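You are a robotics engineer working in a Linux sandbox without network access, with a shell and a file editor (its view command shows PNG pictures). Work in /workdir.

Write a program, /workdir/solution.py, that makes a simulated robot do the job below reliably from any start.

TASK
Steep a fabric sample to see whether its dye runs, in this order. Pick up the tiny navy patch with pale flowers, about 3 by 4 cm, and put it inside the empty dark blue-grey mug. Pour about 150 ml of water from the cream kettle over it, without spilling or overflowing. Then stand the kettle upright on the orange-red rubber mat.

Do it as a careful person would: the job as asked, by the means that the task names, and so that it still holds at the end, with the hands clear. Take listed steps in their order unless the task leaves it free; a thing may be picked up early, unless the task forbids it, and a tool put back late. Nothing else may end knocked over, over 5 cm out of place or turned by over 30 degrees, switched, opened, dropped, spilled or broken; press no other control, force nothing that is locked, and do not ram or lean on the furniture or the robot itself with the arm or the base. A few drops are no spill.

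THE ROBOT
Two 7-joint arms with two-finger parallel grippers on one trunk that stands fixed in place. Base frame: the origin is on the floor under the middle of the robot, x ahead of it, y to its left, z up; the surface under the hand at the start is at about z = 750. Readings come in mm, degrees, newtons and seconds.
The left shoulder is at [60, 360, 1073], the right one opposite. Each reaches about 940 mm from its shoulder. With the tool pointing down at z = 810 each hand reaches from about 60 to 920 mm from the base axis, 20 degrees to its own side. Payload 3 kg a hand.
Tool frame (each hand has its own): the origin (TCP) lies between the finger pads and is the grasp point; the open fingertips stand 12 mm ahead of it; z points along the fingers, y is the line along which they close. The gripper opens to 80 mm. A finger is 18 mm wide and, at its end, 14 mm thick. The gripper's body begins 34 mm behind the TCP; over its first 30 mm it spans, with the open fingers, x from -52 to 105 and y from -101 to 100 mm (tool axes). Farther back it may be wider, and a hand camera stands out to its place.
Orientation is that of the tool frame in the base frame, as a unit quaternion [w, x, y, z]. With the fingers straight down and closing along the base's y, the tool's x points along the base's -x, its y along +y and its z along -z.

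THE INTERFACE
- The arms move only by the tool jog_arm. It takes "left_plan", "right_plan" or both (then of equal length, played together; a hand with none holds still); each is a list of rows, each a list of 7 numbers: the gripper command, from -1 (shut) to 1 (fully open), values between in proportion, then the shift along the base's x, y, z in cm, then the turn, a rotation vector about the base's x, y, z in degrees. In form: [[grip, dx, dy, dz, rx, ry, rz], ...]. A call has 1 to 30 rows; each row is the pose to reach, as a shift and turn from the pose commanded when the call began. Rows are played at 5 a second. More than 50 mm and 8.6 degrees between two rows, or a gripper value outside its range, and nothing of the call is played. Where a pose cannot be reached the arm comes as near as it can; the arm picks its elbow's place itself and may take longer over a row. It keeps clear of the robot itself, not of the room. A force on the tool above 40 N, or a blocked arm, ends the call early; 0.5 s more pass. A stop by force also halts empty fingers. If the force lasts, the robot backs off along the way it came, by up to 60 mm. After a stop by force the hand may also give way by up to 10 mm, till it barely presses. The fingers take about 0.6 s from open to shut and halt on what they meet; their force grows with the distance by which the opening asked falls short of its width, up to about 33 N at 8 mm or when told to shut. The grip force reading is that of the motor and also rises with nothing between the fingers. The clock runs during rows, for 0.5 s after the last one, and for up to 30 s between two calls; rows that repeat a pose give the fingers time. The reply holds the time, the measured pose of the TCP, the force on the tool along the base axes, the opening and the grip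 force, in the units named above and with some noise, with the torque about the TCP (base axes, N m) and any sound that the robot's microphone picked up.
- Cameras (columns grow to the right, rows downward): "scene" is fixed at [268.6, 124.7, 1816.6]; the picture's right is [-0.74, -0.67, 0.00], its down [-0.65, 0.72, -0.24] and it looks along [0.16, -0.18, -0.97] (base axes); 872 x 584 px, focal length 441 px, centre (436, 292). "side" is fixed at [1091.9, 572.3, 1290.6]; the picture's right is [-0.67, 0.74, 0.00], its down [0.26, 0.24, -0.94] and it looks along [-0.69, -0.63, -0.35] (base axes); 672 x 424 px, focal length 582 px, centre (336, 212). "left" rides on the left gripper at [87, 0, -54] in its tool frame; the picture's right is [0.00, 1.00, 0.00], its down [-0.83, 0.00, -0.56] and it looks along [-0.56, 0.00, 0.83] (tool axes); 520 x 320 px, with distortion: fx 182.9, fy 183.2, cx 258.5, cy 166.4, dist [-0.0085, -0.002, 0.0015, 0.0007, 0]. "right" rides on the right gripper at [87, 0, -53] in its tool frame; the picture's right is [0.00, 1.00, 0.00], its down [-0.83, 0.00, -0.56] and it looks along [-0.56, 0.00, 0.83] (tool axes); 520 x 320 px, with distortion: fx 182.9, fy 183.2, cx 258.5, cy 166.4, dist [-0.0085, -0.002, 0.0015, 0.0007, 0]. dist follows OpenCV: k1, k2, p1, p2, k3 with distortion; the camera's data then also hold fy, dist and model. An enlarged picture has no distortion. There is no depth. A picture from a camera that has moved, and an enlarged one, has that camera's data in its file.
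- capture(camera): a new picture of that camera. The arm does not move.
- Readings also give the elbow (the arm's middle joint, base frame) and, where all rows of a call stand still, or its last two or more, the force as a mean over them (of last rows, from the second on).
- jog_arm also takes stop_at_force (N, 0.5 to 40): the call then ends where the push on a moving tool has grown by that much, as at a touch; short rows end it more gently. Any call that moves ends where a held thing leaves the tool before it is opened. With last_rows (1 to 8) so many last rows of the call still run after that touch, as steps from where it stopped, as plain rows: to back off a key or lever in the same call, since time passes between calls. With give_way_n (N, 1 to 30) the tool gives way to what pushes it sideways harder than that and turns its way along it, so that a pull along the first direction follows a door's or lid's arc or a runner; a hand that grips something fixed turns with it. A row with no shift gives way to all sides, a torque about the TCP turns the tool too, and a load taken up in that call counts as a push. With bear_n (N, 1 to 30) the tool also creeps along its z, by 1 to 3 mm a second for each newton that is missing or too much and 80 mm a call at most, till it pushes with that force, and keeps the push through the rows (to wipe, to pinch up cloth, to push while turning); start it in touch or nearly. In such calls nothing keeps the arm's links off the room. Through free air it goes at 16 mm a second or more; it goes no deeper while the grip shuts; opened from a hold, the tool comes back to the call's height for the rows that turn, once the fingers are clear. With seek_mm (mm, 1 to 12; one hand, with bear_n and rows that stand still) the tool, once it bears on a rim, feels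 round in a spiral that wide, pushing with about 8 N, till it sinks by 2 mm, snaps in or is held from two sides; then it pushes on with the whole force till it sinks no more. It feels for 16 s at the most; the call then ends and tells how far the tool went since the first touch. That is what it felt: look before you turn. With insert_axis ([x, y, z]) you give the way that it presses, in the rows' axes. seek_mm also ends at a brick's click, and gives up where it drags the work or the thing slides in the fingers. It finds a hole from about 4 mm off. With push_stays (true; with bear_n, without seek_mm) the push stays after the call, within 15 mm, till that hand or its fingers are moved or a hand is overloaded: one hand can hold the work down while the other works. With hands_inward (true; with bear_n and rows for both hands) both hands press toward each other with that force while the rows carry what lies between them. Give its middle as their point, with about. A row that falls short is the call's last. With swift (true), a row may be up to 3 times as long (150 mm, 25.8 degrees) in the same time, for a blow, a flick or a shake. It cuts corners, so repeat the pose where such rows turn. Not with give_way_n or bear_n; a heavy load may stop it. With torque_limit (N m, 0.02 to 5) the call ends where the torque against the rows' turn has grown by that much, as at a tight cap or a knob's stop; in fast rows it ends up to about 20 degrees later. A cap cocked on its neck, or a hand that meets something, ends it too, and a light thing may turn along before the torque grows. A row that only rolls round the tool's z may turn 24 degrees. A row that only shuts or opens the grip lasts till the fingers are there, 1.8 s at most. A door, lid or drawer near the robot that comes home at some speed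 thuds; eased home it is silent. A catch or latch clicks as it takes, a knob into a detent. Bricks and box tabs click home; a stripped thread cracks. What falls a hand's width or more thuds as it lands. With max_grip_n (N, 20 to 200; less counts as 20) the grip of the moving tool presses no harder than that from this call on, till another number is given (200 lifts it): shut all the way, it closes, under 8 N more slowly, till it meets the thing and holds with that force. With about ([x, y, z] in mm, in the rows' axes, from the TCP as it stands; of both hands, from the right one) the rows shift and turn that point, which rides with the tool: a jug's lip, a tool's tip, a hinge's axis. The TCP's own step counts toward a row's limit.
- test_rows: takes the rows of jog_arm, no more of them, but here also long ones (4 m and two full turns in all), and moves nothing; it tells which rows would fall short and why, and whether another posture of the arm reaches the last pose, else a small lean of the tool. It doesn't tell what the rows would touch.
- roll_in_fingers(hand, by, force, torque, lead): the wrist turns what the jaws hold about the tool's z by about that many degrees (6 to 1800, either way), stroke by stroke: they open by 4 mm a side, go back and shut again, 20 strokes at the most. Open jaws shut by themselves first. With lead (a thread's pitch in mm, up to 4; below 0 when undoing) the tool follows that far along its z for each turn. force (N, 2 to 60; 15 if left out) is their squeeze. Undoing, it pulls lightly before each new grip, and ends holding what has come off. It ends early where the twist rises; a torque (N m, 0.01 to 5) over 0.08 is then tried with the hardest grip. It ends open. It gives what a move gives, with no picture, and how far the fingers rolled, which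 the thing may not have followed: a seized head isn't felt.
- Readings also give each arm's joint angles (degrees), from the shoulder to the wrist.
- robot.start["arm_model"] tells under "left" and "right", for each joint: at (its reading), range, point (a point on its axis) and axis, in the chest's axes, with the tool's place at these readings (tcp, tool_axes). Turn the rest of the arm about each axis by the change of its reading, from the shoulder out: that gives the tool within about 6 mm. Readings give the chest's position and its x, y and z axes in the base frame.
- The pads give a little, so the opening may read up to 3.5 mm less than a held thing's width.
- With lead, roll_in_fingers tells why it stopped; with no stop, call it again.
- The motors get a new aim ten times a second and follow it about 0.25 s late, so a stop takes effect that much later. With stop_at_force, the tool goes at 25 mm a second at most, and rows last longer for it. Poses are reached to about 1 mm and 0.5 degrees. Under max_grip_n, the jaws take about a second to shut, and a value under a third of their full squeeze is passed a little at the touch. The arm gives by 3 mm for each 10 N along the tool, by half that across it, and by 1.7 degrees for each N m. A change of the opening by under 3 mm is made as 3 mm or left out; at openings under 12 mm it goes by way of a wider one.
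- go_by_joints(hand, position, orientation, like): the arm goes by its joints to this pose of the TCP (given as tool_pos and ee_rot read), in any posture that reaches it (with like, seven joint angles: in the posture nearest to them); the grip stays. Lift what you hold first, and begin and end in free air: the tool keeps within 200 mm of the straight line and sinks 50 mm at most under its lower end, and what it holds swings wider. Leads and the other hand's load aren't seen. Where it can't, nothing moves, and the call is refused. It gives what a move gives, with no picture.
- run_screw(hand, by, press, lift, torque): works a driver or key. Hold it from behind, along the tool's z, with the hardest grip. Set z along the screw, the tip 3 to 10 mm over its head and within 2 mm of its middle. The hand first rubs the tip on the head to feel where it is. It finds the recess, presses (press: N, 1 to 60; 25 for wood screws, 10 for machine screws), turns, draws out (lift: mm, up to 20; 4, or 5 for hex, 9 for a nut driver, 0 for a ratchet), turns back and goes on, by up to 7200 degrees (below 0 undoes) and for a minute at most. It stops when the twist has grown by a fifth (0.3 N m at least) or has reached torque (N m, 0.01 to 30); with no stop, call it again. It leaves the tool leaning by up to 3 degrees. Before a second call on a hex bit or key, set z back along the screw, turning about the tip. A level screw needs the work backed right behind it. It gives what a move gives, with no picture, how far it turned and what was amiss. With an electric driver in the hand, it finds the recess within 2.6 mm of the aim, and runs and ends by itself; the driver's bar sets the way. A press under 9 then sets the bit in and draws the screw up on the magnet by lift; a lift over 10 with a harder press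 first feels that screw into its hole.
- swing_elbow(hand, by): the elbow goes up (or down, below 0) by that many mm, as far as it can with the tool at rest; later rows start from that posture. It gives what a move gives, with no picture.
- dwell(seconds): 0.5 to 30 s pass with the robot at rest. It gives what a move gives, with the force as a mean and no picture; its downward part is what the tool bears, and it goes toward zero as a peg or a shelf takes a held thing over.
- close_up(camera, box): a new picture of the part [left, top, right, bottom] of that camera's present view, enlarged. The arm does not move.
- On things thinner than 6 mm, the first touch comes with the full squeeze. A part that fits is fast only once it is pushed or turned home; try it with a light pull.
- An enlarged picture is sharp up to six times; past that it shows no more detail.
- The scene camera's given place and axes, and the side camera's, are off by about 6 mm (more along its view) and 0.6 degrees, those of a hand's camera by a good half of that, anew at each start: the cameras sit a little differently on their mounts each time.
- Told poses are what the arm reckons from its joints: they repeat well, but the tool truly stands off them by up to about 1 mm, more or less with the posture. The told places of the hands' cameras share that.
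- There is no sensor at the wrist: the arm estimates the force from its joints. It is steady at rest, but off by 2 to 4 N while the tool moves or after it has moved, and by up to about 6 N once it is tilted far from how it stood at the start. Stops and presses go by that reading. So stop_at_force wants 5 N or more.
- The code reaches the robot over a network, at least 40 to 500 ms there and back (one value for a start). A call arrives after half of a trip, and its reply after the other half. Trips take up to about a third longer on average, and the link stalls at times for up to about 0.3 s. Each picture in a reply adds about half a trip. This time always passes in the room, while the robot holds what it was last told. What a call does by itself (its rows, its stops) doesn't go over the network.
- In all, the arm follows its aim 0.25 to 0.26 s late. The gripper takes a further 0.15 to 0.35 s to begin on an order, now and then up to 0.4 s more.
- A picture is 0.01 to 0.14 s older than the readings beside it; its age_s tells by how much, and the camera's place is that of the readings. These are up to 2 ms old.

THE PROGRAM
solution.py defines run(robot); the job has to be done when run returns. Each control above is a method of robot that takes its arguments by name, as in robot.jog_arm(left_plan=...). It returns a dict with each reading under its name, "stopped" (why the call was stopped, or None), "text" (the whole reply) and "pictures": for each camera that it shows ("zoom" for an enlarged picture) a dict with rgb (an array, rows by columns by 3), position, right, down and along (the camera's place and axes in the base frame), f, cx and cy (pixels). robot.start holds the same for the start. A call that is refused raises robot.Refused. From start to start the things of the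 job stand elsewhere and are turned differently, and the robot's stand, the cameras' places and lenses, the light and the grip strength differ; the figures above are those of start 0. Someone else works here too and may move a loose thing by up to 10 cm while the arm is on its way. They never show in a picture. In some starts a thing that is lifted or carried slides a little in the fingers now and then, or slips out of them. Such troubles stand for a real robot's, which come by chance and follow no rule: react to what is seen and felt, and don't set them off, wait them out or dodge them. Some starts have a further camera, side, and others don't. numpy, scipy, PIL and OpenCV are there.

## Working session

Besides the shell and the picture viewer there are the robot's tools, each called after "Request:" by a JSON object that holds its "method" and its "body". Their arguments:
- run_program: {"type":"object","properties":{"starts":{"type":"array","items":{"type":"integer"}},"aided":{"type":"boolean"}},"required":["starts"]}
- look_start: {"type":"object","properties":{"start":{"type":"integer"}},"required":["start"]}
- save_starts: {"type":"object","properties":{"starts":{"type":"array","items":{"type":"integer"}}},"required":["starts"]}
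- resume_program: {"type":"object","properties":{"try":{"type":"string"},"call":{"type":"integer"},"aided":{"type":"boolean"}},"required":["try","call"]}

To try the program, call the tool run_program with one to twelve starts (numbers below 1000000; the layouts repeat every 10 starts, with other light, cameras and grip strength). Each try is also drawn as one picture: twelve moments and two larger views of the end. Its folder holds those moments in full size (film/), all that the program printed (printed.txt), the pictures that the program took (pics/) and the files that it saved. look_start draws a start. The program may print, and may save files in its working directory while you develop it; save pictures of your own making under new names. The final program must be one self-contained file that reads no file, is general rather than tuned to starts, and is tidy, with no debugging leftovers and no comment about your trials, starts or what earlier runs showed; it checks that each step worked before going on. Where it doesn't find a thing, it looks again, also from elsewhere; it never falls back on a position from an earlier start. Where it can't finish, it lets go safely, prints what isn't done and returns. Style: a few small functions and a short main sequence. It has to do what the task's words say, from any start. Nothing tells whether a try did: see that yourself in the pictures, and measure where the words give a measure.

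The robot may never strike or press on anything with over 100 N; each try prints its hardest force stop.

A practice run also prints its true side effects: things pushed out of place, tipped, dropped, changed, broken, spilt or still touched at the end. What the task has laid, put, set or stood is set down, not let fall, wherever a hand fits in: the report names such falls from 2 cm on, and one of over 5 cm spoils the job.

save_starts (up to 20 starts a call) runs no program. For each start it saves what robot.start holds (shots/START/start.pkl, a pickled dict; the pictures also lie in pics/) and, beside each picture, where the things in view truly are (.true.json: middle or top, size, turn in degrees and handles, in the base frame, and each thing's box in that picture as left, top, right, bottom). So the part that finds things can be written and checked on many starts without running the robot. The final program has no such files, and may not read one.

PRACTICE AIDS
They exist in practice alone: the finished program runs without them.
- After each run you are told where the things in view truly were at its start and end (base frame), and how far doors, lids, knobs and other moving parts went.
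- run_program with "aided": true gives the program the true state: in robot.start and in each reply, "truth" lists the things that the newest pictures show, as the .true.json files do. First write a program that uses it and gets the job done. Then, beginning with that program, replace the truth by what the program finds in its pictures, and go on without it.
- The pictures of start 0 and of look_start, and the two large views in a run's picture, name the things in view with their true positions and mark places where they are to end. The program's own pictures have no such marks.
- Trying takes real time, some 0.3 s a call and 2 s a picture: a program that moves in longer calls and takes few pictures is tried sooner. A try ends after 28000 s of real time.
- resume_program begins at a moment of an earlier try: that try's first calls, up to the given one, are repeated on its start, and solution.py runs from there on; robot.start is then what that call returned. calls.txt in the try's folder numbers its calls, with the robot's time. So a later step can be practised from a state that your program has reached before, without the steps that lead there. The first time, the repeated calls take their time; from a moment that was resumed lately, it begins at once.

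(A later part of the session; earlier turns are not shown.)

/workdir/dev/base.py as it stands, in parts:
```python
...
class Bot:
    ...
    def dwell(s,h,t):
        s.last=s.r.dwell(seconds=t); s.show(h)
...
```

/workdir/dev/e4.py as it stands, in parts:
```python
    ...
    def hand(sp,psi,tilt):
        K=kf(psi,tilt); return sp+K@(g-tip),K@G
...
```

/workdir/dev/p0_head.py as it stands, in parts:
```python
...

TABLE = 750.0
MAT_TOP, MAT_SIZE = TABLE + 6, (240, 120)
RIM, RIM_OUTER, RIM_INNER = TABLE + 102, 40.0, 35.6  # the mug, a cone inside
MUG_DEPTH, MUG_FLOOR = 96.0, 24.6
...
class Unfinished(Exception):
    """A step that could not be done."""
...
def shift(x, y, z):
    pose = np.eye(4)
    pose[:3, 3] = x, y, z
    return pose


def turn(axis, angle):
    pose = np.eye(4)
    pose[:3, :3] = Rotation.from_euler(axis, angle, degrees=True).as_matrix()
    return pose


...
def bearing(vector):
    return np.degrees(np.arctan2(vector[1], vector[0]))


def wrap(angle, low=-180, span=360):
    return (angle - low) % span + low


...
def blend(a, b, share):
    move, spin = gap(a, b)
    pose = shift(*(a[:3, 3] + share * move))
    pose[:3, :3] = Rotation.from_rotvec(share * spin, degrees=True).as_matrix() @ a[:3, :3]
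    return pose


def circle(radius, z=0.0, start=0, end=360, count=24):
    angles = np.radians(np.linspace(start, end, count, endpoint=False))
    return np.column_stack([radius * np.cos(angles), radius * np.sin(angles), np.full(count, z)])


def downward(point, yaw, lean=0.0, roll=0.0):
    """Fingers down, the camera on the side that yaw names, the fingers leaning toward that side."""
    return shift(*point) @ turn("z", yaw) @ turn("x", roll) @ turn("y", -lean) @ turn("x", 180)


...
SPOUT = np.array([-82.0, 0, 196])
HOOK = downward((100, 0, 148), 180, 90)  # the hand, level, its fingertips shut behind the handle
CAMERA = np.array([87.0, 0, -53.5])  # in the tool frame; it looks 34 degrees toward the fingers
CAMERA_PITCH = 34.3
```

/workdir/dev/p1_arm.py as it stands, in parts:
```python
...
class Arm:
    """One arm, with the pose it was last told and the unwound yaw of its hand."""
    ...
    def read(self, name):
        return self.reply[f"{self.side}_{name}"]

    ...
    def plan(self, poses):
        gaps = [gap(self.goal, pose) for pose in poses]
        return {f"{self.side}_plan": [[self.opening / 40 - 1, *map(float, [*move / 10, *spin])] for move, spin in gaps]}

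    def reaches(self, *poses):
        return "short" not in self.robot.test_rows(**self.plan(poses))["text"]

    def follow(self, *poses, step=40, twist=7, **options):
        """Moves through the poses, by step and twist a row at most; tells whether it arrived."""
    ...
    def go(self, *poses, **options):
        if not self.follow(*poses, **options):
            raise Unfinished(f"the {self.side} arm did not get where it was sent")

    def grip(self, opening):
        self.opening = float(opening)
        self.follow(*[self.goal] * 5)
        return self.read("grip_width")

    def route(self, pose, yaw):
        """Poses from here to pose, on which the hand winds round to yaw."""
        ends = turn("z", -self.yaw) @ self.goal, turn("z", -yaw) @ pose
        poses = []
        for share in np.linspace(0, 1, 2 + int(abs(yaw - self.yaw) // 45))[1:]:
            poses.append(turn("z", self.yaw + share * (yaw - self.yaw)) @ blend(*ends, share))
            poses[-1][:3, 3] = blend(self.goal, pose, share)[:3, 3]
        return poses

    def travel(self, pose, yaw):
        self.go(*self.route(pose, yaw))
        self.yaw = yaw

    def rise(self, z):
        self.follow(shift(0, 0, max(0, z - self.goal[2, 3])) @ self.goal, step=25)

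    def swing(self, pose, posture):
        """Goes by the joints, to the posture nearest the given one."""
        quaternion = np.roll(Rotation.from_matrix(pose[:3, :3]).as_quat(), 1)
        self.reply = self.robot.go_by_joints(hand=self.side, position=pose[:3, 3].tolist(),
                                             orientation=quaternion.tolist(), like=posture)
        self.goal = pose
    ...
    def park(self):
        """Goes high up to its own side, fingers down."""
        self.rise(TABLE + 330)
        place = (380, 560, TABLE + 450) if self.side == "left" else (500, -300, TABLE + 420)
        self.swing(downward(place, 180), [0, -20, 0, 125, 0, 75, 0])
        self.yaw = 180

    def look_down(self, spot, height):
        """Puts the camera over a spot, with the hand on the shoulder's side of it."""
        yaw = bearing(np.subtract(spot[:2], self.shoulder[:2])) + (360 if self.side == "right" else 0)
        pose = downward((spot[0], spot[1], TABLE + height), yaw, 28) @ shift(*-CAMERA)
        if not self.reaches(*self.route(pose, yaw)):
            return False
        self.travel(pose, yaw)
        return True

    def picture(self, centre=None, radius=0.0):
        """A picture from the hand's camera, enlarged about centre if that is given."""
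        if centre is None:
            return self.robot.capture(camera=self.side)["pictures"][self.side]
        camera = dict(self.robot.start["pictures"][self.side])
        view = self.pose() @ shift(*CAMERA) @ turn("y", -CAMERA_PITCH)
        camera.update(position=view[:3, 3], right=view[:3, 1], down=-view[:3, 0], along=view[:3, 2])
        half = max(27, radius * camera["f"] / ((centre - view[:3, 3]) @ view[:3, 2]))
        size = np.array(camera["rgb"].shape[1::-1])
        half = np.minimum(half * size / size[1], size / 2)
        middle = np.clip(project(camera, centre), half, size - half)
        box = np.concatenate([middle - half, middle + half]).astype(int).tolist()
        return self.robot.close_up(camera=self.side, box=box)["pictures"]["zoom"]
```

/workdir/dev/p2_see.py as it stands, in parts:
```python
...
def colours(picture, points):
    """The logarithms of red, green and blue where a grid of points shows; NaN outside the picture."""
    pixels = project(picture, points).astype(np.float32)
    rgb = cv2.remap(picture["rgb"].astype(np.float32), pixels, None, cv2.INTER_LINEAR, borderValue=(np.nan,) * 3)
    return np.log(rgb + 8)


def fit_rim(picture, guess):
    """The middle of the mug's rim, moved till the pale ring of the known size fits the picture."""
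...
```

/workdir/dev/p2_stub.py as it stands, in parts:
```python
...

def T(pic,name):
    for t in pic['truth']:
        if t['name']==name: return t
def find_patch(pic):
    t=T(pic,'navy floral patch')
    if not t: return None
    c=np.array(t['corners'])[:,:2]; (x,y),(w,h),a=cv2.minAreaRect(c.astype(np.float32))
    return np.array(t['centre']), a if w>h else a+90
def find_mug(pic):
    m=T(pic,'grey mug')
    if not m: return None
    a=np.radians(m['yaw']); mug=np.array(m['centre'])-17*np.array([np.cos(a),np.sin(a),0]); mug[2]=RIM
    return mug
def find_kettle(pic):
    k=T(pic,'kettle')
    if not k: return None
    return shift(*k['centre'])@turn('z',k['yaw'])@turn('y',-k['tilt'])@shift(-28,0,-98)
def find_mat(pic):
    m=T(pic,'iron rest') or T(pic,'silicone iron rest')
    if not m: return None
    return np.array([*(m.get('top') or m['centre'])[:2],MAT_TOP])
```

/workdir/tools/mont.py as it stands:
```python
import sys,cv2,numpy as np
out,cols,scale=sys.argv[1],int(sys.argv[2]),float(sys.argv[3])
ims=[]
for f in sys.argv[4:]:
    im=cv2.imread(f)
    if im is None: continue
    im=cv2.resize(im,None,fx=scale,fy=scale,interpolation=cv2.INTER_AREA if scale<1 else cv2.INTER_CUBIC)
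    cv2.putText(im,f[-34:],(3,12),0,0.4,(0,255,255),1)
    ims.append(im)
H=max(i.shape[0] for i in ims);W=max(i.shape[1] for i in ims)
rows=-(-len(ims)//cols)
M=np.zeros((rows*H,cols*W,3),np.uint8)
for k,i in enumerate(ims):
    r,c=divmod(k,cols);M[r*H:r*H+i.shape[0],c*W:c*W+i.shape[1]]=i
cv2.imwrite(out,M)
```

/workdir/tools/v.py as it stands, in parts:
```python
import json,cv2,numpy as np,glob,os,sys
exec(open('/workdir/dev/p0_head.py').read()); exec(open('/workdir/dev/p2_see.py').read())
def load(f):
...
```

View /workdir/view/a.png

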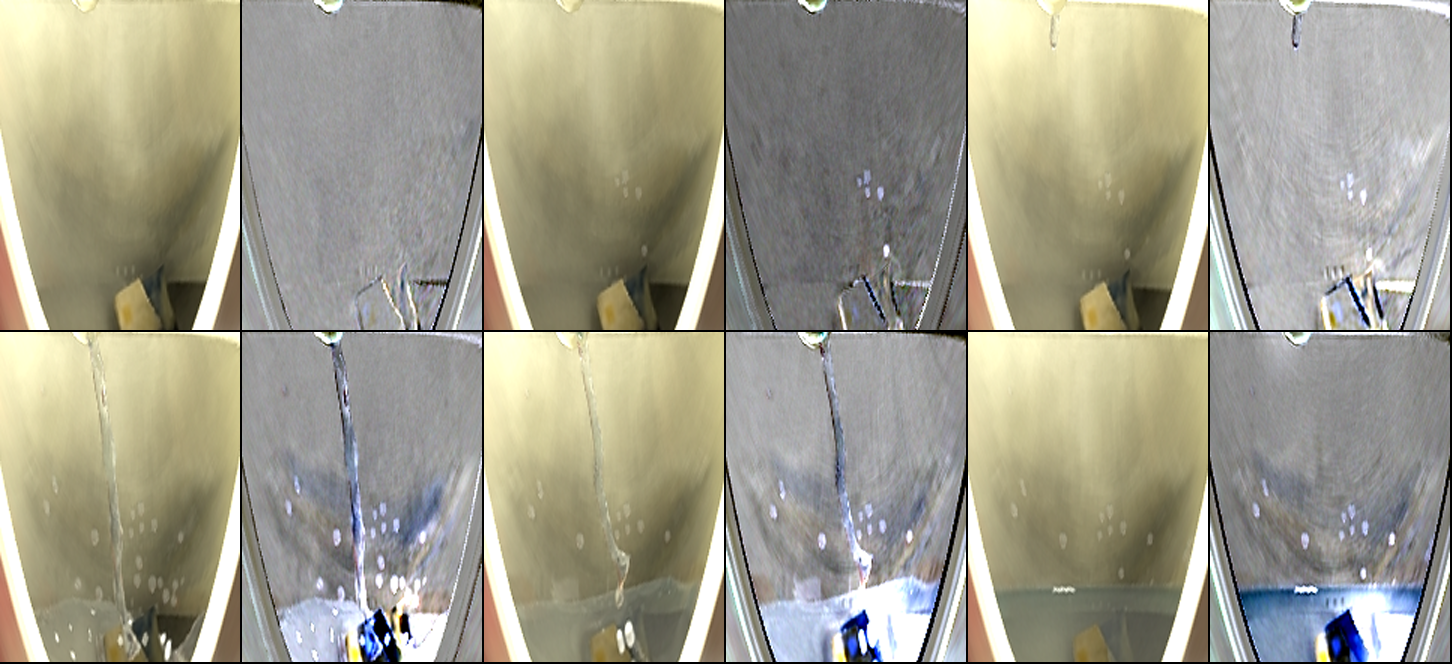

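```bash
cd /workdir && python - <<'EOF'
s=open('dev/p1_arm.py').read()
a=s.index('    def route(self'); b=s.index('    def rise(self')
s=s[:a]+'''    def route(self, pose, yaw):
        """Poses that lead to pose, over the things on the table; on the way the hand winds round to yaw."""
        far = np.linalg.norm((pose - self.goal)[:2, 3]) > 150 or abs(yaw - self.yaw) > 100
        first, last = (shift(0, 0, max(0, far * CLEAR - end[2, 3])) @ end for end in (self.goal, pose))
        poses = []
        for share in np.linspace(0, 1, 2 + int(abs(yaw - self.yaw) // 45)):
            unwound = blend(turn("z", -self.yaw) @ first, turn("z", -yaw) @ last, share)
            poses.append(turn("z", self.yaw + share * (yaw - self.yaw)) @ unwound)
            poses[-1][:3, 3] = blend(first, last, share)[:3, 3]
        return poses + [pose]

    def travel(self, pose, yaw):
        """Takes the route if the arm can; tells whether it did."""
        route = self.route(pose, yaw)
        if not self.reaches(*route):
            return False
        self.go(*route)
        self.yaw = yaw
        return True

'''+s[b:]
a=s.index('    def look_down('); b=s.index('    def picture(')
s=s[:a]+'''    def look_down(self, spot, height):
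        """Puts the camera that high over a spot of the table; tells whether it could."""
        outward = bearing(np.subtract(spot[:2], self.shoulder[:2]))
        for yaw in outward + 180 + np.array([75, 120, 20, 160]) * (1 if self.side == "right" else -1):
            if self.travel(downward((spot[0], spot[1], TABLE + height), yaw, 25) @ shift(*-CAMERA), yaw):
                return True
        return False

'''+s[b:]
open('dev/p1_arm.py','w').write(s)
s=open('dev/p0_head.py').read()
s=s.replace('TABLE = 750.0\n','TABLE = 750.0\nCLEAR = TABLE + 300  # a hand at this height passes over the kettle\n')
open('dev/p0_head.py','w').write(s)
s=open('dev/p2_stub.py').read()
open('dev/p2_stub.py','w').write(s[s.index('def T(pic'):])
EOF
cat >> dev/p2_see.py <<'EOF'


def wall_tint(picture, rim):
    """How blue the mug's far wall is, for each half millimetre below the rim."""
    far = bearing(rim - picture["position"])
    wall = [circle(np.interp(z, [0, MUG_DEPTH], [RIM_INNER, MUG_FLOOR]), -z, far - 50, far + 50, 60)
            for z in np.arange(0, MUG_DEPTH, 0.5)]
    seen = colours(picture, rim + np.array(wall))
    return np.median(seen[..., 2] - seen[..., 0], axis=1)


def water_in(tint):
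    """The ml below the line where the wall has turned bluer; none if there is no such line."""
    step = np.convolve(tint, np.r_[np.ones(8), 0, 0, -np.ones(8)] / 8, "valid")
    line = 8 + np.argmax(step[8:])
    height = MUG_DEPTH - (line + 8.5) / 2
    radius = np.interp(height, [0, MUG_DEPTH], [MUG_FLOOR, RIM_INNER])
    print('   step',round(float(step[line]),3),'h',height)
    return (step[line] > 0.03) * np.pi * height * (radius ** 2 + radius * MUG_FLOOR + MUG_FLOOR ** 2) / 3000
EOF
cat > dev/p3_data.py <<'EOF'

def present(right,left,kettle):
    yaw=bearing(kettle[:,0]); foot=kettle[:3,3]
    for arm,low in((right,100),(left,-100)):
        for flip,lean in((0,0),(180,22)):
            for roll in (0,20,-20):
                d=wrap(-80-yaw)
                for delta in (d,d-360*np.sign(d)):
                    if abs(delta)>220: continue
                    y0=wrap(yaw+flip,low)
                    if not low<y0+delta<low+360: continue
                    pinch=downward((84,0,184),flip,lean,roll)
                    arc=[shift(*foot)@turn('z',yaw+a)@pinch for a in np.linspace(0,delta,2+int(abs(delta)//15))]
                    hover=shift(0,0,110)@arc[0]
                    if arm.reaches(*arm.route(hover,y0),*arc,shift(0,0,110)@arc[-1]):
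                        print('present',arm.side,flip,roll,round(delta))
                        if arm is left: right.park()
                        arm.travel(hover,y0); k2=find_kettle(arm.picture())
                        if k2 is None or np.linalg.norm((k2-kettle)[:3,3])>10:
                            print('KETTLE MOVED'); 
                            if arm is left: left.park()
                            return
                        arm.go(shift(0,0,40)@arc[0]); arm.go(arc[0],step=10,stop_at_force=10)
                        w=arm.grip(0)
                        ok=arm.follow(*[shift(0,0,2)@a for a in arc],twist=5); arm.yaw=y0+wrap(bearing(arm.goal[:,0])-y0-delta/2)+delta/2
                        if not ok: print('TURN STOPPED',arm.reply['stopped'])
                        arm.grip(80); arm.rise(TABLE+330)
                        if arm is left: left.park()
                        return
    raise Unfinished('no way to turn')

def pouring(mug,heading,tilt):
    height=np.interp(tilt,[0,15,30,45,55,62],[235,215,120,68,42,30])
    slack=np.interp(tilt,[35,70],[0,7])
    k=shift(*mug)@turn('z',heading)@shift(15,0,height)@turn('y',-tilt)@shift(*-SPOUT)
    return k@HOOK@turn('y',-slack)

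def moved(a,b,name):
    if b is None: print(name,'NOT SEEN'); return a
    d=np.linalg.norm((np.asarray(a)-b)[:3,3] if np.ndim(a)==2 else (np.asarray(a)-b)[:2])
    if d>6: print(name,'MOVED',round(d))
    return b

def run(robot):
    right,left=Arm(robot,'right'),Arm(robot,'left')
    left.park()
    right.look_down((420,-170),450); p=right.picture(); patch,a=find_patch(p)
    right.look_down((700,-100),450); p=right.picture(); mug=find_mug(p)
    right.look_down(mug,330); mug=moved(mug,find_mug(right.picture(mug,65)),'mug1')
    for attempt in range(3):
        right.look_down(patch,300); p2,a=find_patch(right.picture(patch,130)); patch=moved(patch,p2,'patch1')
        yaw=wrap(a,200,180)
        right.opening=40.
        right.travel(downward(patch+[0,0,45],yaw),yaw); p2,a=find_patch(right.picture(patch,50)); 
        if np.linalg.norm(p2-patch)>6: patch=moved(patch,p2,'patch2'); continue
        right.go(downward([*patch[:2],TABLE+25],yaw))
        right.follow(downward([*patch[:2],TABLE+5],yaw),step=4,stop_at_force=5)
        right.grip(0); right.rise(RIM+70); right.picture(right.goal[:3,3],35)
        if right.reply['stopped'] or right.read('grip_width')<1: print('PATCH LOST 1',right.reply['stopped'])
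        try:
            right.travel(downward(mug+[0,0,60],290),290); mug=moved(mug,find_mug(right.picture()),'mug2')
            right.go(downward(mug+[0,0,60],290)); right.go(downward(mug+[0,0,20],290)); right.go(downward(mug+[0,0,-24],290),step=10)
        except Unfinished as e:
            print('PATCH LOST 2',right.reply['stopped'],right.read('grip_width')); right.opening=80.; right.rise(CLEAR); right.yaw=wrap(bearing(right.goal[:,0]),100)
            right.look_down((600,-200),450); patch,a=find_patch(right.picture()); print(patch); continue
        print('width',right.read('grip_width'))
        right.grip(12); right.go(downward(mug+[0,0,-16],290)); right.grip(20); right.go(downward(mug+[0,0,-8],290)); right.grip(30)
        right.rise(RIM+90); right.opening=80.
        right.look_down(mug,330); mug=find_mug(right.picture(mug,65))
        break
    right.look_down((420,230),520); p=right.picture(); kettle=find_kettle(p); mat=find_mat(p)
    for attempt in range(5):
        right.look_down(kettle[:3,3],480); kettle=moved(kettle,find_kettle(right.picture(kettle[:3,3]+[0,0,190],150)),'kettle1')
        if not -105<=bearing(kettle[:,0])<=-60:
            present(right,left,kettle); continue
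        right.travel(downward((450,-50,1150),230),230)
        right.swing(kettle@shift(100,0,90)@HOOK,[-18,57,63,126,113,39,-6])
        right.go(kettle@shift(60,0,0)@HOOK); k2=find_kettle(right.picture())
        if np.linalg.norm((k2-kettle)[:3,3])>15:
            kettle=moved(kettle,k2,'kettle2'); right.park(); continue
        break
    right.follow(kettle@HOOK,step=15,stop_at_force=10)
    right.grip(0); right.picture()
    right.go(shift(0,0,30)@right.goal,step=5); right.picture()
    right.go(shift(0,0,120)@right.goal,step=20)
    H=-105
    right.go(shift(0,0,10)@pouring(mug,H,0),step=20,twist=4)
    w=120
    watch=lambda: left.swing(shift(*mug)@turn('z',w+180)@turn('y',-28)@shift(0,0,300)@downward((0,0,0),0,CAMERA_PITCH)@shift(*-CAMERA),[10,30,20,120,110,60,0])
    watch(); left.picture(); m2=find_mug(left.picture(mug,70)); right.picture()
    if m2 is None or np.linalg.norm(m2-mug)>6: mug=moved(mug,m2,'mug3'); right.go(pouring(mug,H,0),step=20); watch()
    print('reach',robot.test_rows(**right.plan([pouring(mug,H,t) for t in (15,30,45,55,65,75,80,84,88,92)]))['text'][:200])
    right.go(*[pouring(mug,H,t) for t in (15,30,45,55)],step=15,twist=2.5)
    p=left.picture(mug,55); right.picture()
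    rim,s=fit_rim(p,mug); dry=wall_tint(p,rim)
    def water():
        p=left.picture(mug,55); r,s=fit_rim(p,rim)
        return water_in(wall_tint(p,r)-dry)
    t=55; hist=[(right.reply['clock'],0)]
    for k in range(60):
        ml=water(); now=right.reply['clock']; flow=(ml-hist[-1][1])/max(now-hist[-1][0],.1); hist.append((now,ml))
        print('t',now,'tilt',t,'ml',round(ml),'flow',round(flow,1))
        if ml+np.clip(flow,0,20)*1.0>=148 or t>=92: break
        t+= (3 if t<64 else 2) if ml==0 else 1 if flow<8 else 0
        right.go(pouring(mug,H,t),twist=3)
    right.go(pouring(mug,H,t-10),twist=5); print('back',round(water())); right.picture()
    robot.dwell(seconds=1.5); print('rest',round(water()))
    right.go(*[pouring(mug,H,t) for t in (55,45,30,15,0)],step=15,twist=3)
    print('upright',round(water()))
    left.rise(CLEAR+60)
    left.swing(downward(mat+[0,230,380],90,0)@shift(*-CAMERA),[0,-20,0,125,0,75,90]); mat=moved(mat,find_mat(left.picture()),'mat1')
    k=shift(*mat)@turn('z',-60)
    right.go(shift(0,0,140)@k@HOOK,step=25,twist=4)
    right.go(shift(0,0,50)@k@HOOK,step=20); right.picture(); mat=moved(mat,find_mat(left.picture()),'mat2')
    k=shift(*mat)@turn('z',-60)
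    right.go(shift(0,0,50)@k@HOOK,shift(0,0,15)@k@HOOK,step=20)
    right.follow(shift(0,0,-3)@k@HOOK,step=3)
    right.grip(80); right.go(k@shift(70,0,0)@HOOK,step=20); right.picture(); left.picture()
    left.park(); right.park()
    right.look_down(mug,330); right.picture(mug,65)
    right.look_down(mug+[-200,0,0],290); right.picture(mug,65)
EOF
cat > dev/p9_log.py <<'EOF'

import json as _json, traceback as _tb, builtins as _bi
_LOG=open('log.txt','w')
def print(*a):
    _bi.print(*a,file=_LOG,flush=True)
    if not str(a[0]).startswith((' ','t')): _bi.print(*a)
class _Log:
    def __init__(s,r):
        s.r=r; s.start=r.start; s.Refused=r.Refused; s.n=0; s.f=_LOG; s.T=[]; s.hand={}
    def __getattr__(s,name):
        fn=getattr(s.r,name); print=_bi.print
        def call(**kw):
            s.n+=1
            try: L=fn(**kw)
            except Exception as e:
                print(s.n,name,'REFUSED',e,file=s.f,flush=True); raise
            who=_tb.extract_stack()[-6:-1]; who='>'.join(w.name for w in who if w.name not in('follow','go','picture','<module>','run','_run','main'))
            if name=='test_rows': print(s.n,'test',who,L['text'][:150],file=s.f,flush=True)
            elif L.get('pictures'):
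                for c,p in L['pictures'].items():
                    p['truth']=L.get('truth',[])
                    s.T.append(dict(call=s.n,cam=kw['camera'],who=who,clock=L.get('clock'),truth=[t for t in p['truth'] if t['name'] in('kettle','grey mug','navy floral patch','iron rest','silicone iron rest')],hand=s.hand.get(kw['camera'])))
                    _json.dump(s.T,open('pics.json','w'))
                    print(s.n,'pic',len(s.T)-1,kw['camera'],who,L.get('clock'),file=s.f,flush=True)
            else:
                h=kw.get('hand') or ('left' if 'left_plan' in kw else 'right')
                s.hand[h]=[L[h+'_tool_pos'],L[h+'_ee_rot']]
                extra=[l[:200] for l in L['text'].split('\n') if not l.startswith(('left_','right_','clock','chest','left joints','right joints','truth'))]
                print(s.n,L['clock'],who,h[0],[round(v) for v in L[h+'_tool_pos']],'F',[round(v) for v in L[h+'_wrist_force']],'w',L[h+'_grip_width'],'q',[round(v) for v in L[h+'_joint angles']],*extra,file=s.f,flush=True)
            return L
        return call
_run=run
def run(robot): _run(_Log(robot))
EOF
cat dev/p0_head.py dev/p1_arm.py dev/p2_see.py dev/p2_stub.py dev/p3_data.py dev/p9_log.py > solution.py; cd /tmp && python -c "exec(open('/workdir/solution.py').read())"
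```

```text
(no output)
```

Request:
{"method": "run_program", "body": {"starts": [20,22], "aided": true}}

```text
start 20: the program crashed; ended at 57 s after 55 calls; force stops 1, the hardest at 40 N; side effects: none; picture: runs/009_start20/film.png
truly, at the start (base frame, mm): navy floral patch middle [519.0, -230.0, 753.0], its own corners [[530.0, -249.0, 752.0], [510.0, -248.0, 751.0], [507.0, -234.0, 754.0], [527.0, -248.0, 753.0]], 63% lying open; grey mug middle [787.0, -143.0, 801.0], turned -80.0 degrees; kettle middle [390.0, 260.0, 848.0], turned 120.0 degrees; iron rest top [370.0, -60.0, 756.0], turned -90.0 degrees; kettle lid middle [404.0, 236.0, 949.0], turned to -0.0 degrees (shut 0.0, open 82.0); glue brush middle [764.0, 141.0, 828.0], turned -148.0 degrees; black pen middle [756.0, 134.0, 821.0], turned -146.0 degrees; thick grey marker middle [772.0, 149.0, 818.0], turned -146.0 degrees; white fabric pen middle [783.0, 163.0, 818.0], turned -146.0 degrees; glue brush middle [794.0, 119.0, 828.0], turned -146.0 degrees; black pen middle [767.0, 115.0, 814.0], turned -146.0 degrees; pen cup middle [783.0, 136.0, 820.0], turned -160.0 degrees; grey marker middle [789.0, 141.0, 819.0], turned -146.0 degrees; white fineliner middle [794.0, 159.0, 813.0], turned -147.0 degrees; grey brush pen middle [789.0, 110.0, 816.0], turned -146.0 degrees; green felt pen middle [806.0, 122.0, 817.0], turned -146.0 degrees
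truly, at the end (base frame, mm): navy floral patch middle [780.0, -125.0, 764.0], its own corners [[800.0, -130.0, 764.0], [797.0, -131.0, 757.0], [783.0, -128.0, 758.0], [792.0, -140.0, 766.0]], 47% lying open; grey mug middle [787.0, -143.0, 801.0], turned -80.0 degrees; kettle middle [390.0, 260.0, 848.0], turned 120.0 degrees; iron rest top [370.0, -60.0, 756.0], turned -90.0 degrees; kettle lid middle [404.0, 236.0, 949.0], turned to -0.0 degrees (shut 0.0, open 82.0); kettle switch middle [461.0, 329.0, 772.0], turned to -0.0 degrees (shut 0.0, open 14.0)
truly, parts that move: kettle lid turns from 0 (shut) to 82 (open) degrees: -0 at the start, -0 to -0 on the way, -0 at the end; kettle switch turns from 0 (shut) to 14 (open) degrees: -0 at the start, -0 to -0 on the way, -0 at the end
width 2.8
Traceback (most recent call last):
  File "solution.py", line 417, in run
    def run(robot): _run(_Log(robot))
                    ~~~~^^^^^^^^^^^^^
  File "solution.py", line 338, in run
    present(right,left,kettle); continue
    ~~~~~~~^^^^^^^^^^^^^^^^^^^
  File "solution.py", line 293, in present
    raise Unfinished('no way to turn')
<run_path>.Unfinished: no way to turn

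start 22: the program ran to its end; ended at 202 s after 170 calls; force stops 0; side effects: none; picture: runs/009_start22/film.png
truly, at the start (base frame, mm): navy floral patch middle [519.0, -280.0, 753.0], its own corners [[530.0, -299.0, 752.0], [510.0, -298.0, 751.0], [507.0, -284.0, 754.0], [527.0, -298.0, 753.0]], 63% lying open; grey mug middle [787.0, -193.0, 801.0], turned -80.0 degrees; kettle middle [416.0, 235.0, 848.0], turned 64.0 degrees; iron rest top [370.0, -110.0, 756.0], turned -90.0 degrees; kettle lid middle [403.0, 210.0, 949.0], turned to -0.0 degrees (shut 0.0, open 82.0); glue brush middle [764.0, 91.0, 828.0], turned -148.0 degrees; black pen middle [756.0, 84.0, 821.0], turned -146.0 degrees; silicone iron rest middle [370.0, -110.0, 753.0], turned -90.0 degrees; kettle switch middle [513.0, 215.0, 772.0], turned to -0.0 degrees (shut 0.0, open 14.0); blue mountain fabric middle [697.0, -277.0, 755.0], its own corners [[766.0, -351.0, 751.0], [661.0, -380.0, 751.0], [630.0, -204.0, 760.0], [768.0, -344.0, 760.0]], 28% lying open; thick grey marker middle [772.0, 99.0, 818.0], turned -146.0 degrees; black pen middle [767.0, 65.0, 814.0], turned -146.0 degrees; white fabric pen middle [783.0, 113.0, 818.0], turned -146.0 degrees; glue brush middle [794.0, 69.0, 828.0], turned -146.0 degrees; pen cup middle [783.0, 86.0, 820.0], turned -160.0 degrees; orange floral fabric middle [644.0, -85.0, 765.0], its own corners [[707.0, -151.0, 761.0], [629.0, -163.0, 763.0], [605.0, -77.0, 764.0], [706.0, -150.0, 763.0]], 58% lying open
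truly, at the end (base frame, mm): navy floral patch middle [774.0, -180.0, 764.0], its own corners [[791.0, -190.0, 763.0], [787.0, -191.0, 757.0], [774.0, -184.0, 757.0], [781.0, -197.0, 767.0]], 45% lying open; grey mug middle [787.0, -193.0, 801.0], turned -80.0 degrees; kettle middle [387.0, -136.0, 854.0], turned -61.0 degrees; iron rest top [370.0, -110.0, 756.0], turned -90.0 degrees; orange floral fabric middle [644.0, -85.0, 765.0], its own corners [[707.0, -151.0, 761.0], [629.0, -163.0, 763.0], [605.0, -77.0, 764.0], [706.0, -150.0, 763.0]], 58% lying open; kettle lid middle [374.0, -111.0, 954.0], turned to -0.0 degrees (shut 0.0, open 82.0); sheet of paper middle [644.0, -70.0, 750.0], its own corners [[778.0, 40.0, 750.0], [490.0, 11.0, 750.0], [509.0, -180.0, 750.0], [797.0, -151.0, 750.0]], 100% lying open; red floral fabric middle [682.0, -90.0, 761.0], its own corners [[743.0, -161.0, 763.0], [648.0, -180.0, 759.0], [617.0, -15.0, 766.0], [743.0, -156.0, 765.0]], 56% lying open; crimson fabric middle [684.0, -86.0, 755.0], its own corners [[612.0, 1.0, 751.0], [637.0, -176.0, 751.0], [640.0, -183.0, 758.0], [616.0, -6.0, 759.0]], 30% lying open; blue mountain fabric middle [697.0, -277.0, 755.0], its own corners [[766.0, -351.0, 751.0], [661.0, -380.0, 751.0], [630.0, -204.0, 760.0], [768.0, -344.0, 760.0]], 28% lying open; silicone iron rest middle [370.0, -110.0, 753.0], turned -90.0 degrees; black pen middle [767.0, 65.0, 814.0], turned -146.0 degrees; black pen middle [756.0, 84.0, 821.0], turned -146.0 degrees; glue brush middle [764.0, 91.0, 828.0], turned -148.0 degrees; grey brush pen middle [789.0, 60.0, 816.0], turned -146.0 degrees; glue brush middle [794.0, 69.0, 828.0], turned -146.0 degrees
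truly, parts that move: kettle lid turns from 0 (shut) to 82 (open) degrees: -0 at the start, -0 to -0 on the way, -0 at the end; kettle switch turns from 0 (shut) to 14 (open) degrees: -0 at the start, -0 to -0 on the way, 0 at the end
width 3.1
present left 180 0 -144
reach every row is in reach
back 151
rest 144
upright 145
```

```bash
cd /workdir && cut -c1-260 runs/009_start20/log.txt | grep -v ' pic ' | sed -n '1,12p;26,60p'; echo; cut -c1-230 runs/009_start22/log.txt | grep -v ' pic ' | sed -n '30,200p' | grep -v '  r \[7[45]'
```

```text
1 0.9 park>rise l [626, 177, 1110] F [0, 0, 0] w 80.0 q [12, 7, 6, 104, -1, 69, 18]
2 2.9 park>swing l [380, 560, 1200] F [2, -1, 0] w 80.0 q [-8, -35, -18, 131, -11, 82, -22]
3 test look_down>travel>reaches every row is in reach
4 7.8 look_down>travel r [408, -115, 1114] F [1, 0, 0] w 80.0 q [23, -17, 20, 129, -17, 80, -57]
6 test look_down>travel>reaches every row is in reach
7 11.0 look_down>travel r [693, -44, 1115] F [-1, -1, 1] w 80.0 q [25, 41, 15, 54, -32, 99, -61]
9 test look_down>travel>reaches right hand would fall short: row 2, 3 (row 2: the arm is stretched; short by 44.0 mm and 1.0 degrees; no clear posture reaches the last pose from here
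10 test look_down>travel>reaches every row is in reach
11 13.8 look_down>travel r [742, -89, 995] F [0, 1, 0] w 80.0 q [12, 34, 18, 86, -40, 59, -91]
13 test look_down>travel>reaches every row is in reach
14 17.5 look_down>travel r [518, -174, 966] F [-1, 0, 2] w 80.0 q [12, 6, 18, 127, -27, 63, -46]
16 test travel>reaches every row is in reach
32 40.3 grip r [784, -126, 836] F [1, 0, 1] w 19.8 q [6, 57, 18, 68, -18, 58, -84] stops so far: 1, the hardest at 40 N
33 41.3  r [784, -126, 844] F [0, 0, 1] w 19.8 q [6, 56, 18, 68, -18, 59, -84] stops so far: 1, the hardest at 40 N
34 43.2 grip r [784, -126, 844] F [0, 0, 1] w 29.8 q [6, 56, 18, 68, -18, 59, -84] stops so far: 1, the hardest at 40 N
35 44.6 rise r [784, -127, 942] F [0, 0, 1] w 29.8 q [5, 49, 20, 66, -16, 68, -85] stops so far: 1, the hardest at 40 N
36 test look_down>travel>reaches right hand would fall short: row 2, 3 (row 2: the arm is stretched; short by 15.0 mm and 6.0 degrees; no clear posture reaches the last pose from here
37 test look_down>travel>reaches every row is in reach
38 47.6 look_down>travel r [742, -88, 994] F [-1, 1, 1] w 80.0 q [14, 34, 16, 86, -39, 58, -91] stops so far: 1, the hardest at 40 N
40 test look_down>travel>reaches right hand would fall short: row 2, 3 (row 2: the arm is stretched; short by 11.0 mm and 0.0 degrees; no clear posture reaches the last pose from here
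41 test look_down>travel>reaches every row is in reach
42 52.1 look_down>travel r [363, 232, 1185] F [0, 1, 1] w 80.0 q [37, 16, 38, 88, -35, 75, -98] stops so far: 1, the hardest at 40 N
44 test look_down>travel>reaches every row is in reach
45 55.0 look_down>travel r [364, 276, 1145] F [0, 0, 1] w 80.0 q [58, 43, 28, 47, -40, 106, -60] stops so far: 1, the hardest at 40 N
47 test present>reaches right hand would fall short: row 2, 3, 4, 5, 6, 9 (row 2: the arm is stretched; short by 14.0 mm and 28.0 degrees; another posture of the arm reaches 
48 test present>reaches right hand would fall short: row 2, 3, 4, 5, 6, 7, 8, 9, 10 (row 2: the arm is stretched; short by 11.0 mm and 22.0 degrees; another posture of the ar
49 test present>reaches right hand would fall short: row 2, 3, 4, 5, 6 (row 2: the arm is stretched; short by 15.0 mm and 31.0 degrees; another posture of the arm reaches the
50 test present>reaches left hand would fall short: row 3, 4, 5, 6, 7, 8, 9, 10, 11, 12, 13, 14, 15, 16, 17, 18, 19, 20 (row 3: the arm would meet the other arm; short by 133
51 test present>reaches left hand would fall short: row 3, 4, 5, 6, 7, 8, 9, 10, 11, 12, 13, 14, 15, 16, 17, 18, 19, 20 (row 3: the arm would meet the other arm; short by 107
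52 test present>reaches left hand would fall short: row 2, 3, 4, 5, 6, 7, 8, 9, 10, 11, 12, 13, 14, 15, 16, 17, 18, 19, 20 (row 2: the arm would meet the other arm; short by 
53 test present>reaches left hand would fall short: row 4, 5, 6, 7, 8, 9, 10, 11, 12, 13, 14, 15, 16, 17, 18, 19, 20, 21 (row 4: the arm would meet the other arm; short by 15
54 test present>reaches left hand would fall short: row 4, 5, 6, 7, 8, 9, 10, 11, 12, 13, 14, 15, 16, 17, 18, 19, 20, 21 (row 4: the arm would meet the other arm; short by 29
55 test present>reaches left hand would fall short: row 4, 5, 6, 7, 8, 9, 10, 11, 12, 13, 14, 15, 16, 17, 18, 19, 20, 21 (row 4: the arm would meet the other arm; short by 26

36 test look_down>travel>reaches every row is in reach
37 45.7 look_down>travel r [783, -120, 994] F [1, 1, -1] w 80.0 q [23, 65, 6, 28, -28, 98, -64]
39 test look_down>travel>reaches right hand would fall short: row 1, 2, 3 (row 1: the arm is stretched; short by 47.0 mm and 0.0 degrees; no clear posture reaches the last pose from h
40 test look_down>travel>reaches right hand would fall short: row 1 (row 1: the arm is stretched; short by 47.0 mm and 0.0 degrees; another posture of the arm reaches the last pose)
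41 test look_down>travel>reaches right hand would fall short: row 1, 2, 3 (row 1: the arm is stretched; short by 47.0 mm and 0.0 degrees; no clear posture reaches the last pose from h
42 test look_down>travel>reaches right hand would fall short: row 1 (row 1: the arm is stretched; short by 47.0 mm and 0.0 degrees; another posture of the arm reaches the last pose)
44 test look_down>travel>reaches right hand would fall short: row 1 (row 1: the arm is stretched; short by 47.0 mm and 0.0 degrees; another posture of the arm reaches the last pose)
45 test look_down>travel>reaches right hand would fall short: row 1 (row 1: the arm is stretched; short by 47.0 mm and 0.0 degrees; another posture of the arm reaches the last pose)
46 test look_down>travel>reaches right hand would fall short: row 1, 2, 3 (row 1: the arm is stretched; short by 47.0 mm and 0.0 degrees; no clear posture reaches the last pose from h
47 test look_down>travel>reaches right hand would fall short: row 1 (row 1: the arm is stretched; short by 47.0 mm and 0.0 degrees; another posture of the arm reaches the last pose)
49 test present>reaches right hand would fall short: row 1 (row 1: the arm is stretched; short by 47.0 mm and 0.0 degrees; another posture of the arm reaches the last pose)
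50 test present>reaches right hand would fall short: row 1 (row 1: the arm is stretched; short by 47.0 mm and 0.0 degrees; another posture of the arm reaches the last pose)
51 test present>reaches right hand would fall short: row 1 (row 1: the arm is stretched; short by 47.0 mm and 0.0 degrees; another posture of the arm reaches the last pose)
52 test present>reaches left hand would fall short: row 11, 12, 13 (row 11: joint 2, 7 at its end (1 is at the shoulder); short by 2.0 mm and 23.0 degrees; another posture of
53 test present>reaches left hand would fall short: row 11, 12, 13, 14 (row 11: joint 2, 7 at its end (1 is at the shoulder); short by 3.0 mm and 29.0 degrees; another postur
54 test present>reaches left hand would fall short: row 11, 12 (row 11: joint 7 at its end (1 is at the shoulder); short by 1.0 mm and 16.0 degrees; another posture of the ar
55 test present>reaches every row is in reach
present left 180 0 -144
56 49.9 present>park>rise r [782, -120, 1005] F [0, 0, -1] w 80.0 q [23, 66, 6, 25, -28, 100, -66] right hand out of reach, approached as far as the arm can: row 1 (row 1: the arm is stretched; short by 11.0 mm and 0.0 degrees)
57 53.5 present>park>swing r [500, -300, 1170] F [2, 0, -1] w 80.0 q [4, -21, 4, 126, 1, 75, 7]
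58 test present>travel>reaches every row is in reach
59 57.5 present>travel l [441, 286, 1044] F [-1, 1, 0] w 80.0 q [-7, -21, 9, 144, 25, 68, 54]
61 58.8 present l [440, 286, 975] F [-1, 0, 0] w 80.0 q [-6, -15, 10, 149, 27, 58, 50]
62 61.1 present l [440, 286, 934] F [-1, 0, 1] w 80.0 q [-6, -10, 10, 151, 29, 51, 47]
63 63.4 present>grip l [440, 286, 934] F [-1, 1, 1] w 23.8 q [-6, -10, 10, 151, 29, 51, 47]
64 68.9 present l [461, 149, 935] F [0, -2, -3] w 23.8 q [8, 7, 22, 129, -9, 66, -10]
65 70.9 present l [418, 127, 935] F [0, -2, -4] w 23.8 q [11, 0, 27, 138, -17, 59, -30]
66 73.4 present>grip l [418, 127, 936] F [0, -2, 1] w 80.0 q [11, 0, 27, 138, -17, 60, -30]
67 75.2 present>rise l [418, 127, 1081] F [0, -1, 0] w 80.0 q [12, -13, 25, 128, -10, 79, -40]
68 76.0 present>park>rise l [418, 127, 1080] F [0, -2, 0] w 80.0 q [12, -12, 25, 128, -10, 79, -40]
69 78.1 present>park>swing l [380, 561, 1200] F [-1, -2, 0] w 80.0 q [-10, -35, -17, 131, -9, 82, -23]
70 test look_down>travel>reaches every row is in reach
71 83.5 look_down>travel r [365, 250, 1144] F [0, -1, -2] w 80.0 q [51, 36, 32, 60, -39, 102, -58]
73 test travel>reaches every row is in reach
74 87.7 travel r [450, -50, 1150] F [1, 2, -1] w 80.0 q [19, -12, 18, 119, 4, 72, -14]
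75 90.5 _run_code>swing r [439, 14, 988] F [0, 0, -1] w 80.0 q [-47, 41, 74, 138, 81, 50, 28]
76 91.8  r [432, 54, 898] F [-1, 0, 3] w 80.0 q [-31, 54, 61, 131, 81, 45, 17]
78 95.1 _run_code r [421, 113, 898] F [-1, 0, 2] w 80.0 q [-24, 59, 63, 126, 86, 40, 14]
79 97.3 grip r [421, 113, 898] F [-1, 0, 2] w 0.0 q [-24, 59, 63, 126, 86, 40, 14]
81 99.5  r [421, 112, 928] F [-2, 0, -12] w 0.0 q [-26, 55, 66, 127, 88, 40, 16]
83 102.5  r [421, 112, 1048] F [-2, 0, -11] w 0.0 q [-36, 42, 81, 131, 91, 40, 29]
84 108.2  r [679, -284, 1049] F [-1, 1, -11] w 0.0 q [-65, 44, 63, 113, 62, 63, 51]
85 110.1  r [733, -367, 1049] F [0, 1, -11] w 0.0 q [-63, 49, 58, 100, 57, 66, 56]
86 113.5 <lambda>>swing l [718, -60, 1015] F [0, 3, -2] w 80.0 q [12, 34, 26, 94, 91, 16, 63]
90 test _run_module_as_main>_run_code every row is in reach
reach every row is in reach
   step 0.004 h 14.75
t 120.1 tilt 55 ml 0 flow 0.0
   step 0.004 h 27.75
t 122.9 tilt 58 ml 0 flow 0.0
   step 0.008 h 86.25
t 124.2 tilt 61 ml 0 flow 0.0
   step 0.005 h 7.25
t 126.2 tilt 64 ml 0 flow 0.0
   step 0.007 h 86.25
t 127.5 tilt 66 ml 0 flow 0.0
   step 0.006 h 6.75
t 128.7 tilt 68 ml 0 flow 0.0
   step 0.008 h 87.75
t 130.0 tilt 70 ml 0 flow 0.0
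   step 0.009 h 5.75
t 131.2 tilt 72 ml 0 flow 0.0
   step 0.004 h 7.25
t 132.4 tilt 74 ml 0 flow 0.0
   step 0.007 h 4.75
t 133.7 tilt 76 ml 0 flow 0.0
   step 0.09 h 6.25
t 134.8 tilt 78 ml 12 flow 11.1
   step 0.143 h 17.75
t 136.0 tilt 78 ml 37 flow 20.3
   step 0.136 h 19.75
t 137.1 tilt 78 ml 41 flow 4.1
   step 0.143 h 25.25
t 138.2 tilt 79 ml 54 flow 11.6
   step 0.145 h 28.25
t 139.4 tilt 79 ml 61 flow 6.0
123 140.5  r [760, -267, 1054] F [0, 0, -13] w 0.0 q [-13, 31, 26, 81, -11, 70, 119]
   step 0.133 h 32.25
t 140.5 tilt 80 ml 71 flow 9.0
125 141.6  r [760, -267, 1054] F [0, 0, -13] w 0.0 q [-13, 31, 26, 81, -11, 70, 119]
   step 0.132 h 35.75
t 141.6 tilt 80 ml 80 flow 8.1
127 142.7  r [760, -267, 1054] F [0, 1, -12] w 0.0 q [-13, 31, 26, 81, -11, 70, 119]
   step 0.136 h 38.25
t 142.7 tilt 80 ml 86 flow 5.9
129 143.9  r [761, -264, 1055] F [0, 0, -13] w 0.0 q [-12, 32, 26, 80, -12, 71, 119]
   step 0.146 h 41.75
t 143.9 tilt 81 ml 96 flow 7.8
131 145.0  r [762, -262, 1056] F [0, -1, -13] w 0.0 q [-9, 32, 23, 78, -12, 72, 119]
   step 0.126 h 46.25
t 145.0 tilt 82 ml 108 flow 11.3
133 147.0  r [762, -261, 1056] F [0, -1, -12] w 0.0 q [-9, 32, 23, 78, -12, 72, 119]
   step 0.145 h 54.75
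t 147.0 tilt 82 ml 133 flow 12.3
135 148.1  r [762, -261, 1055] F [0, -1, -11] w 0.0 q [-9, 32, 23, 78, -12, 72, 119]
   step 0.15 h 55.75
t 148.1 tilt 82 ml 136 flow 2.7
137 149.4  r [762, -258, 1056] F [0, -1, -12] w 0.0 q [-6, 32, 20, 77, -11, 73, 119]
   step 0.146 h 59.75
t 149.4 tilt 83 ml 148 flow 9.4
   step 0.148 h 60.75
back 151
142 153.3 _run_module_as_main>_run_code r [755, -287, 1042] F [0, 0, -11] w 0.0 q [-14, 28, 22, 88, -1, 63, 111]
   step 0.16 h 58.25
rest 144
144 160.1  r [732, -370, 1057] F [-1, 0, -10] w 0.0 q [-53, 37, 45, 99, 62, 70, 57]
145 161.6  r [733, -367, 1039] F [-2, 1, -9] w 0.0 q [-54, 43, 46, 99, 66, 73, 52]
   step 0.162 h 58.75
upright 145
147 163.3 rise l [717, -60, 1109] F [1, 2, -1] w 80.0 q [15, 26, 22, 95, 76, 18, 84]
148 166.9 _run_code>swing l [370, 33, 1082] F [0, -1, -1] w 80.0 q [111, -34, -57, 134, -30, 69, -20]
150 171.1  r [420, -198, 1043] F [-1, 0, -11] w 0.0 q [-64, 16, 61, 136, 55, 100, 36]
151 173.0  r [420, -196, 954] F [-1, -1, -9] w 0.0 q [-55, 31, 52, 135, 46, 88, 33]
154 174.9  r [420, -197, 919] F [-1, 0, -10] w 0.0 q [-52, 37, 48, 134, 43, 84, 32]
155 176.9 _run_code r [422, -198, 905] F [4, -1, 4] w 0.0 q [-51, 40, 46, 133, 42, 83, 32]
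156 180.0 grip r [421, -198, 905] F [0, 0, 2] w 80.0 q [-51, 40, 46, 132, 42, 83, 32]
157 181.7  r [455, -258, 904] F [-2, 0, 2] w 80.0 q [-52, 42, 42, 124, 37, 90, 34]
160 183.0 park>rise l [370, 33, 1083] F [-1, -1, -1] w 80.0 q [111, -34, -57, 134, -30, 69, -20]
161 187.3 park>swing l [380, 560, 1200] F [-1, -2, -1] w 80.0 q [-10, -35, -16, 132, -10, 82, -23]
162 189.5 park>rise r [456, -257, 1081] F [-1, 1, -1] w 80.0 q [-63, 16, 53, 127, 51, 109, 42]
163 192.2 park>swing r [500, -300, 1170] F [-1, 1, -2] w 80.0 q [3, -21, 4, 126, 1, 75, 6]
164 test look_down>travel>reaches right hand would fall short: row 3, 4 (row 3: the arm is stretched; short by 19.0 mm and 5.0 degrees; another posture of the arm reaches the last pose
165 test look_down>travel>reaches every row is in reach
166 198.0 look_down>travel r [745, -135, 996] F [0, 0, -1] w 80.0 q [13, 31, 12, 90, -36, 56, -92]
168 test look_down>travel>reaches every row is in reach
169 201.4 look_down>travel r [579, -120, 955] F [1, 0, -1] w 80.0 q [20, 18, 12, 111, -29, 66, -47]
```

```bash
cd /workdir && cut -c1-420 runs/009_start20/log.txt | sed -n '16,32p'; P=runs/009_start22/pics; python tools/mont.py view/a.png 4 0.75 $(ls $P/*.png | tail -16)
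```

```text
16 test travel>reaches every row is in reach
17 20.4 travel r [520, -230, 799] F [0, 0, 1] w 40.0 q [-2, 21, 15, 140, -16, 20, -61]
18 pic 4 right _run_code None
19 21.6  r [519, -230, 775] F [0, 1, 2] w 40.0 q [0, 25, 13, 140, -18, 17, -59]
20 23.2 _run_code r [520, -230, 763] F [1, 1, 1] w 40.0 q [1, 27, 11, 139, -19, 16, -58] stops so far: 1, the hardest at 40 N stopped in row 5 (right hand): the force on the tool passed its limit at 40 N (the readings are from after the stop); the commanded pose is now the measured one
21 25.4 grip r [520, -230, 763] F [0, 0, 1] w 2.8 q [1, 27, 11, 139, -19, 16, -58] stops so far: 1, the hardest at 40 N
22 27.7 rise r [519, -230, 922] F [-1, 0, 2] w 2.8 q [-7, 2, 23, 141, -1, 37, -72] stops so far: 1, the hardest at 40 N
23 pic 5 right _run_code None
24 test travel>reaches every row is in reach
25 31.9 travel r [784, -126, 913] F [1, 0, 2] w 2.8 q [5, 51, 19, 67, -17, 64, -85] stops so far: 1, the hardest at 40 N
26 pic 6 right _run_code None
27 33.0  r [784, -126, 912] F [1, 0, 1] w 2.8 q [5, 51, 19, 67, -17, 64, -85] stops so far: 1, the hardest at 40 N
28 34.0  r [784, -127, 872] F [0, 1, 1] w 2.8 q [6, 54, 19, 68, -17, 61, -84] stops so far: 1, the hardest at 40 N
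29 35.7  r [784, -126, 828] F [1, 0, 2] w 2.8 q [6, 58, 18, 68, -18, 57, -84] stops so far: 1, the hardest at 40 N
width 2.8
30 37.6 grip r [784, -126, 828] F [1, 0, 2] w 11.8 q [6, 58, 18, 68, -18, 57, -84] stops so far: 1, the hardest at 40 N
31 38.5  r [783, -126, 835] F [1, 0, 1] w 11.8 q [6, 57, 18, 68, -18, 58, -84] stops so far: 1, the hardest at 40 N
```

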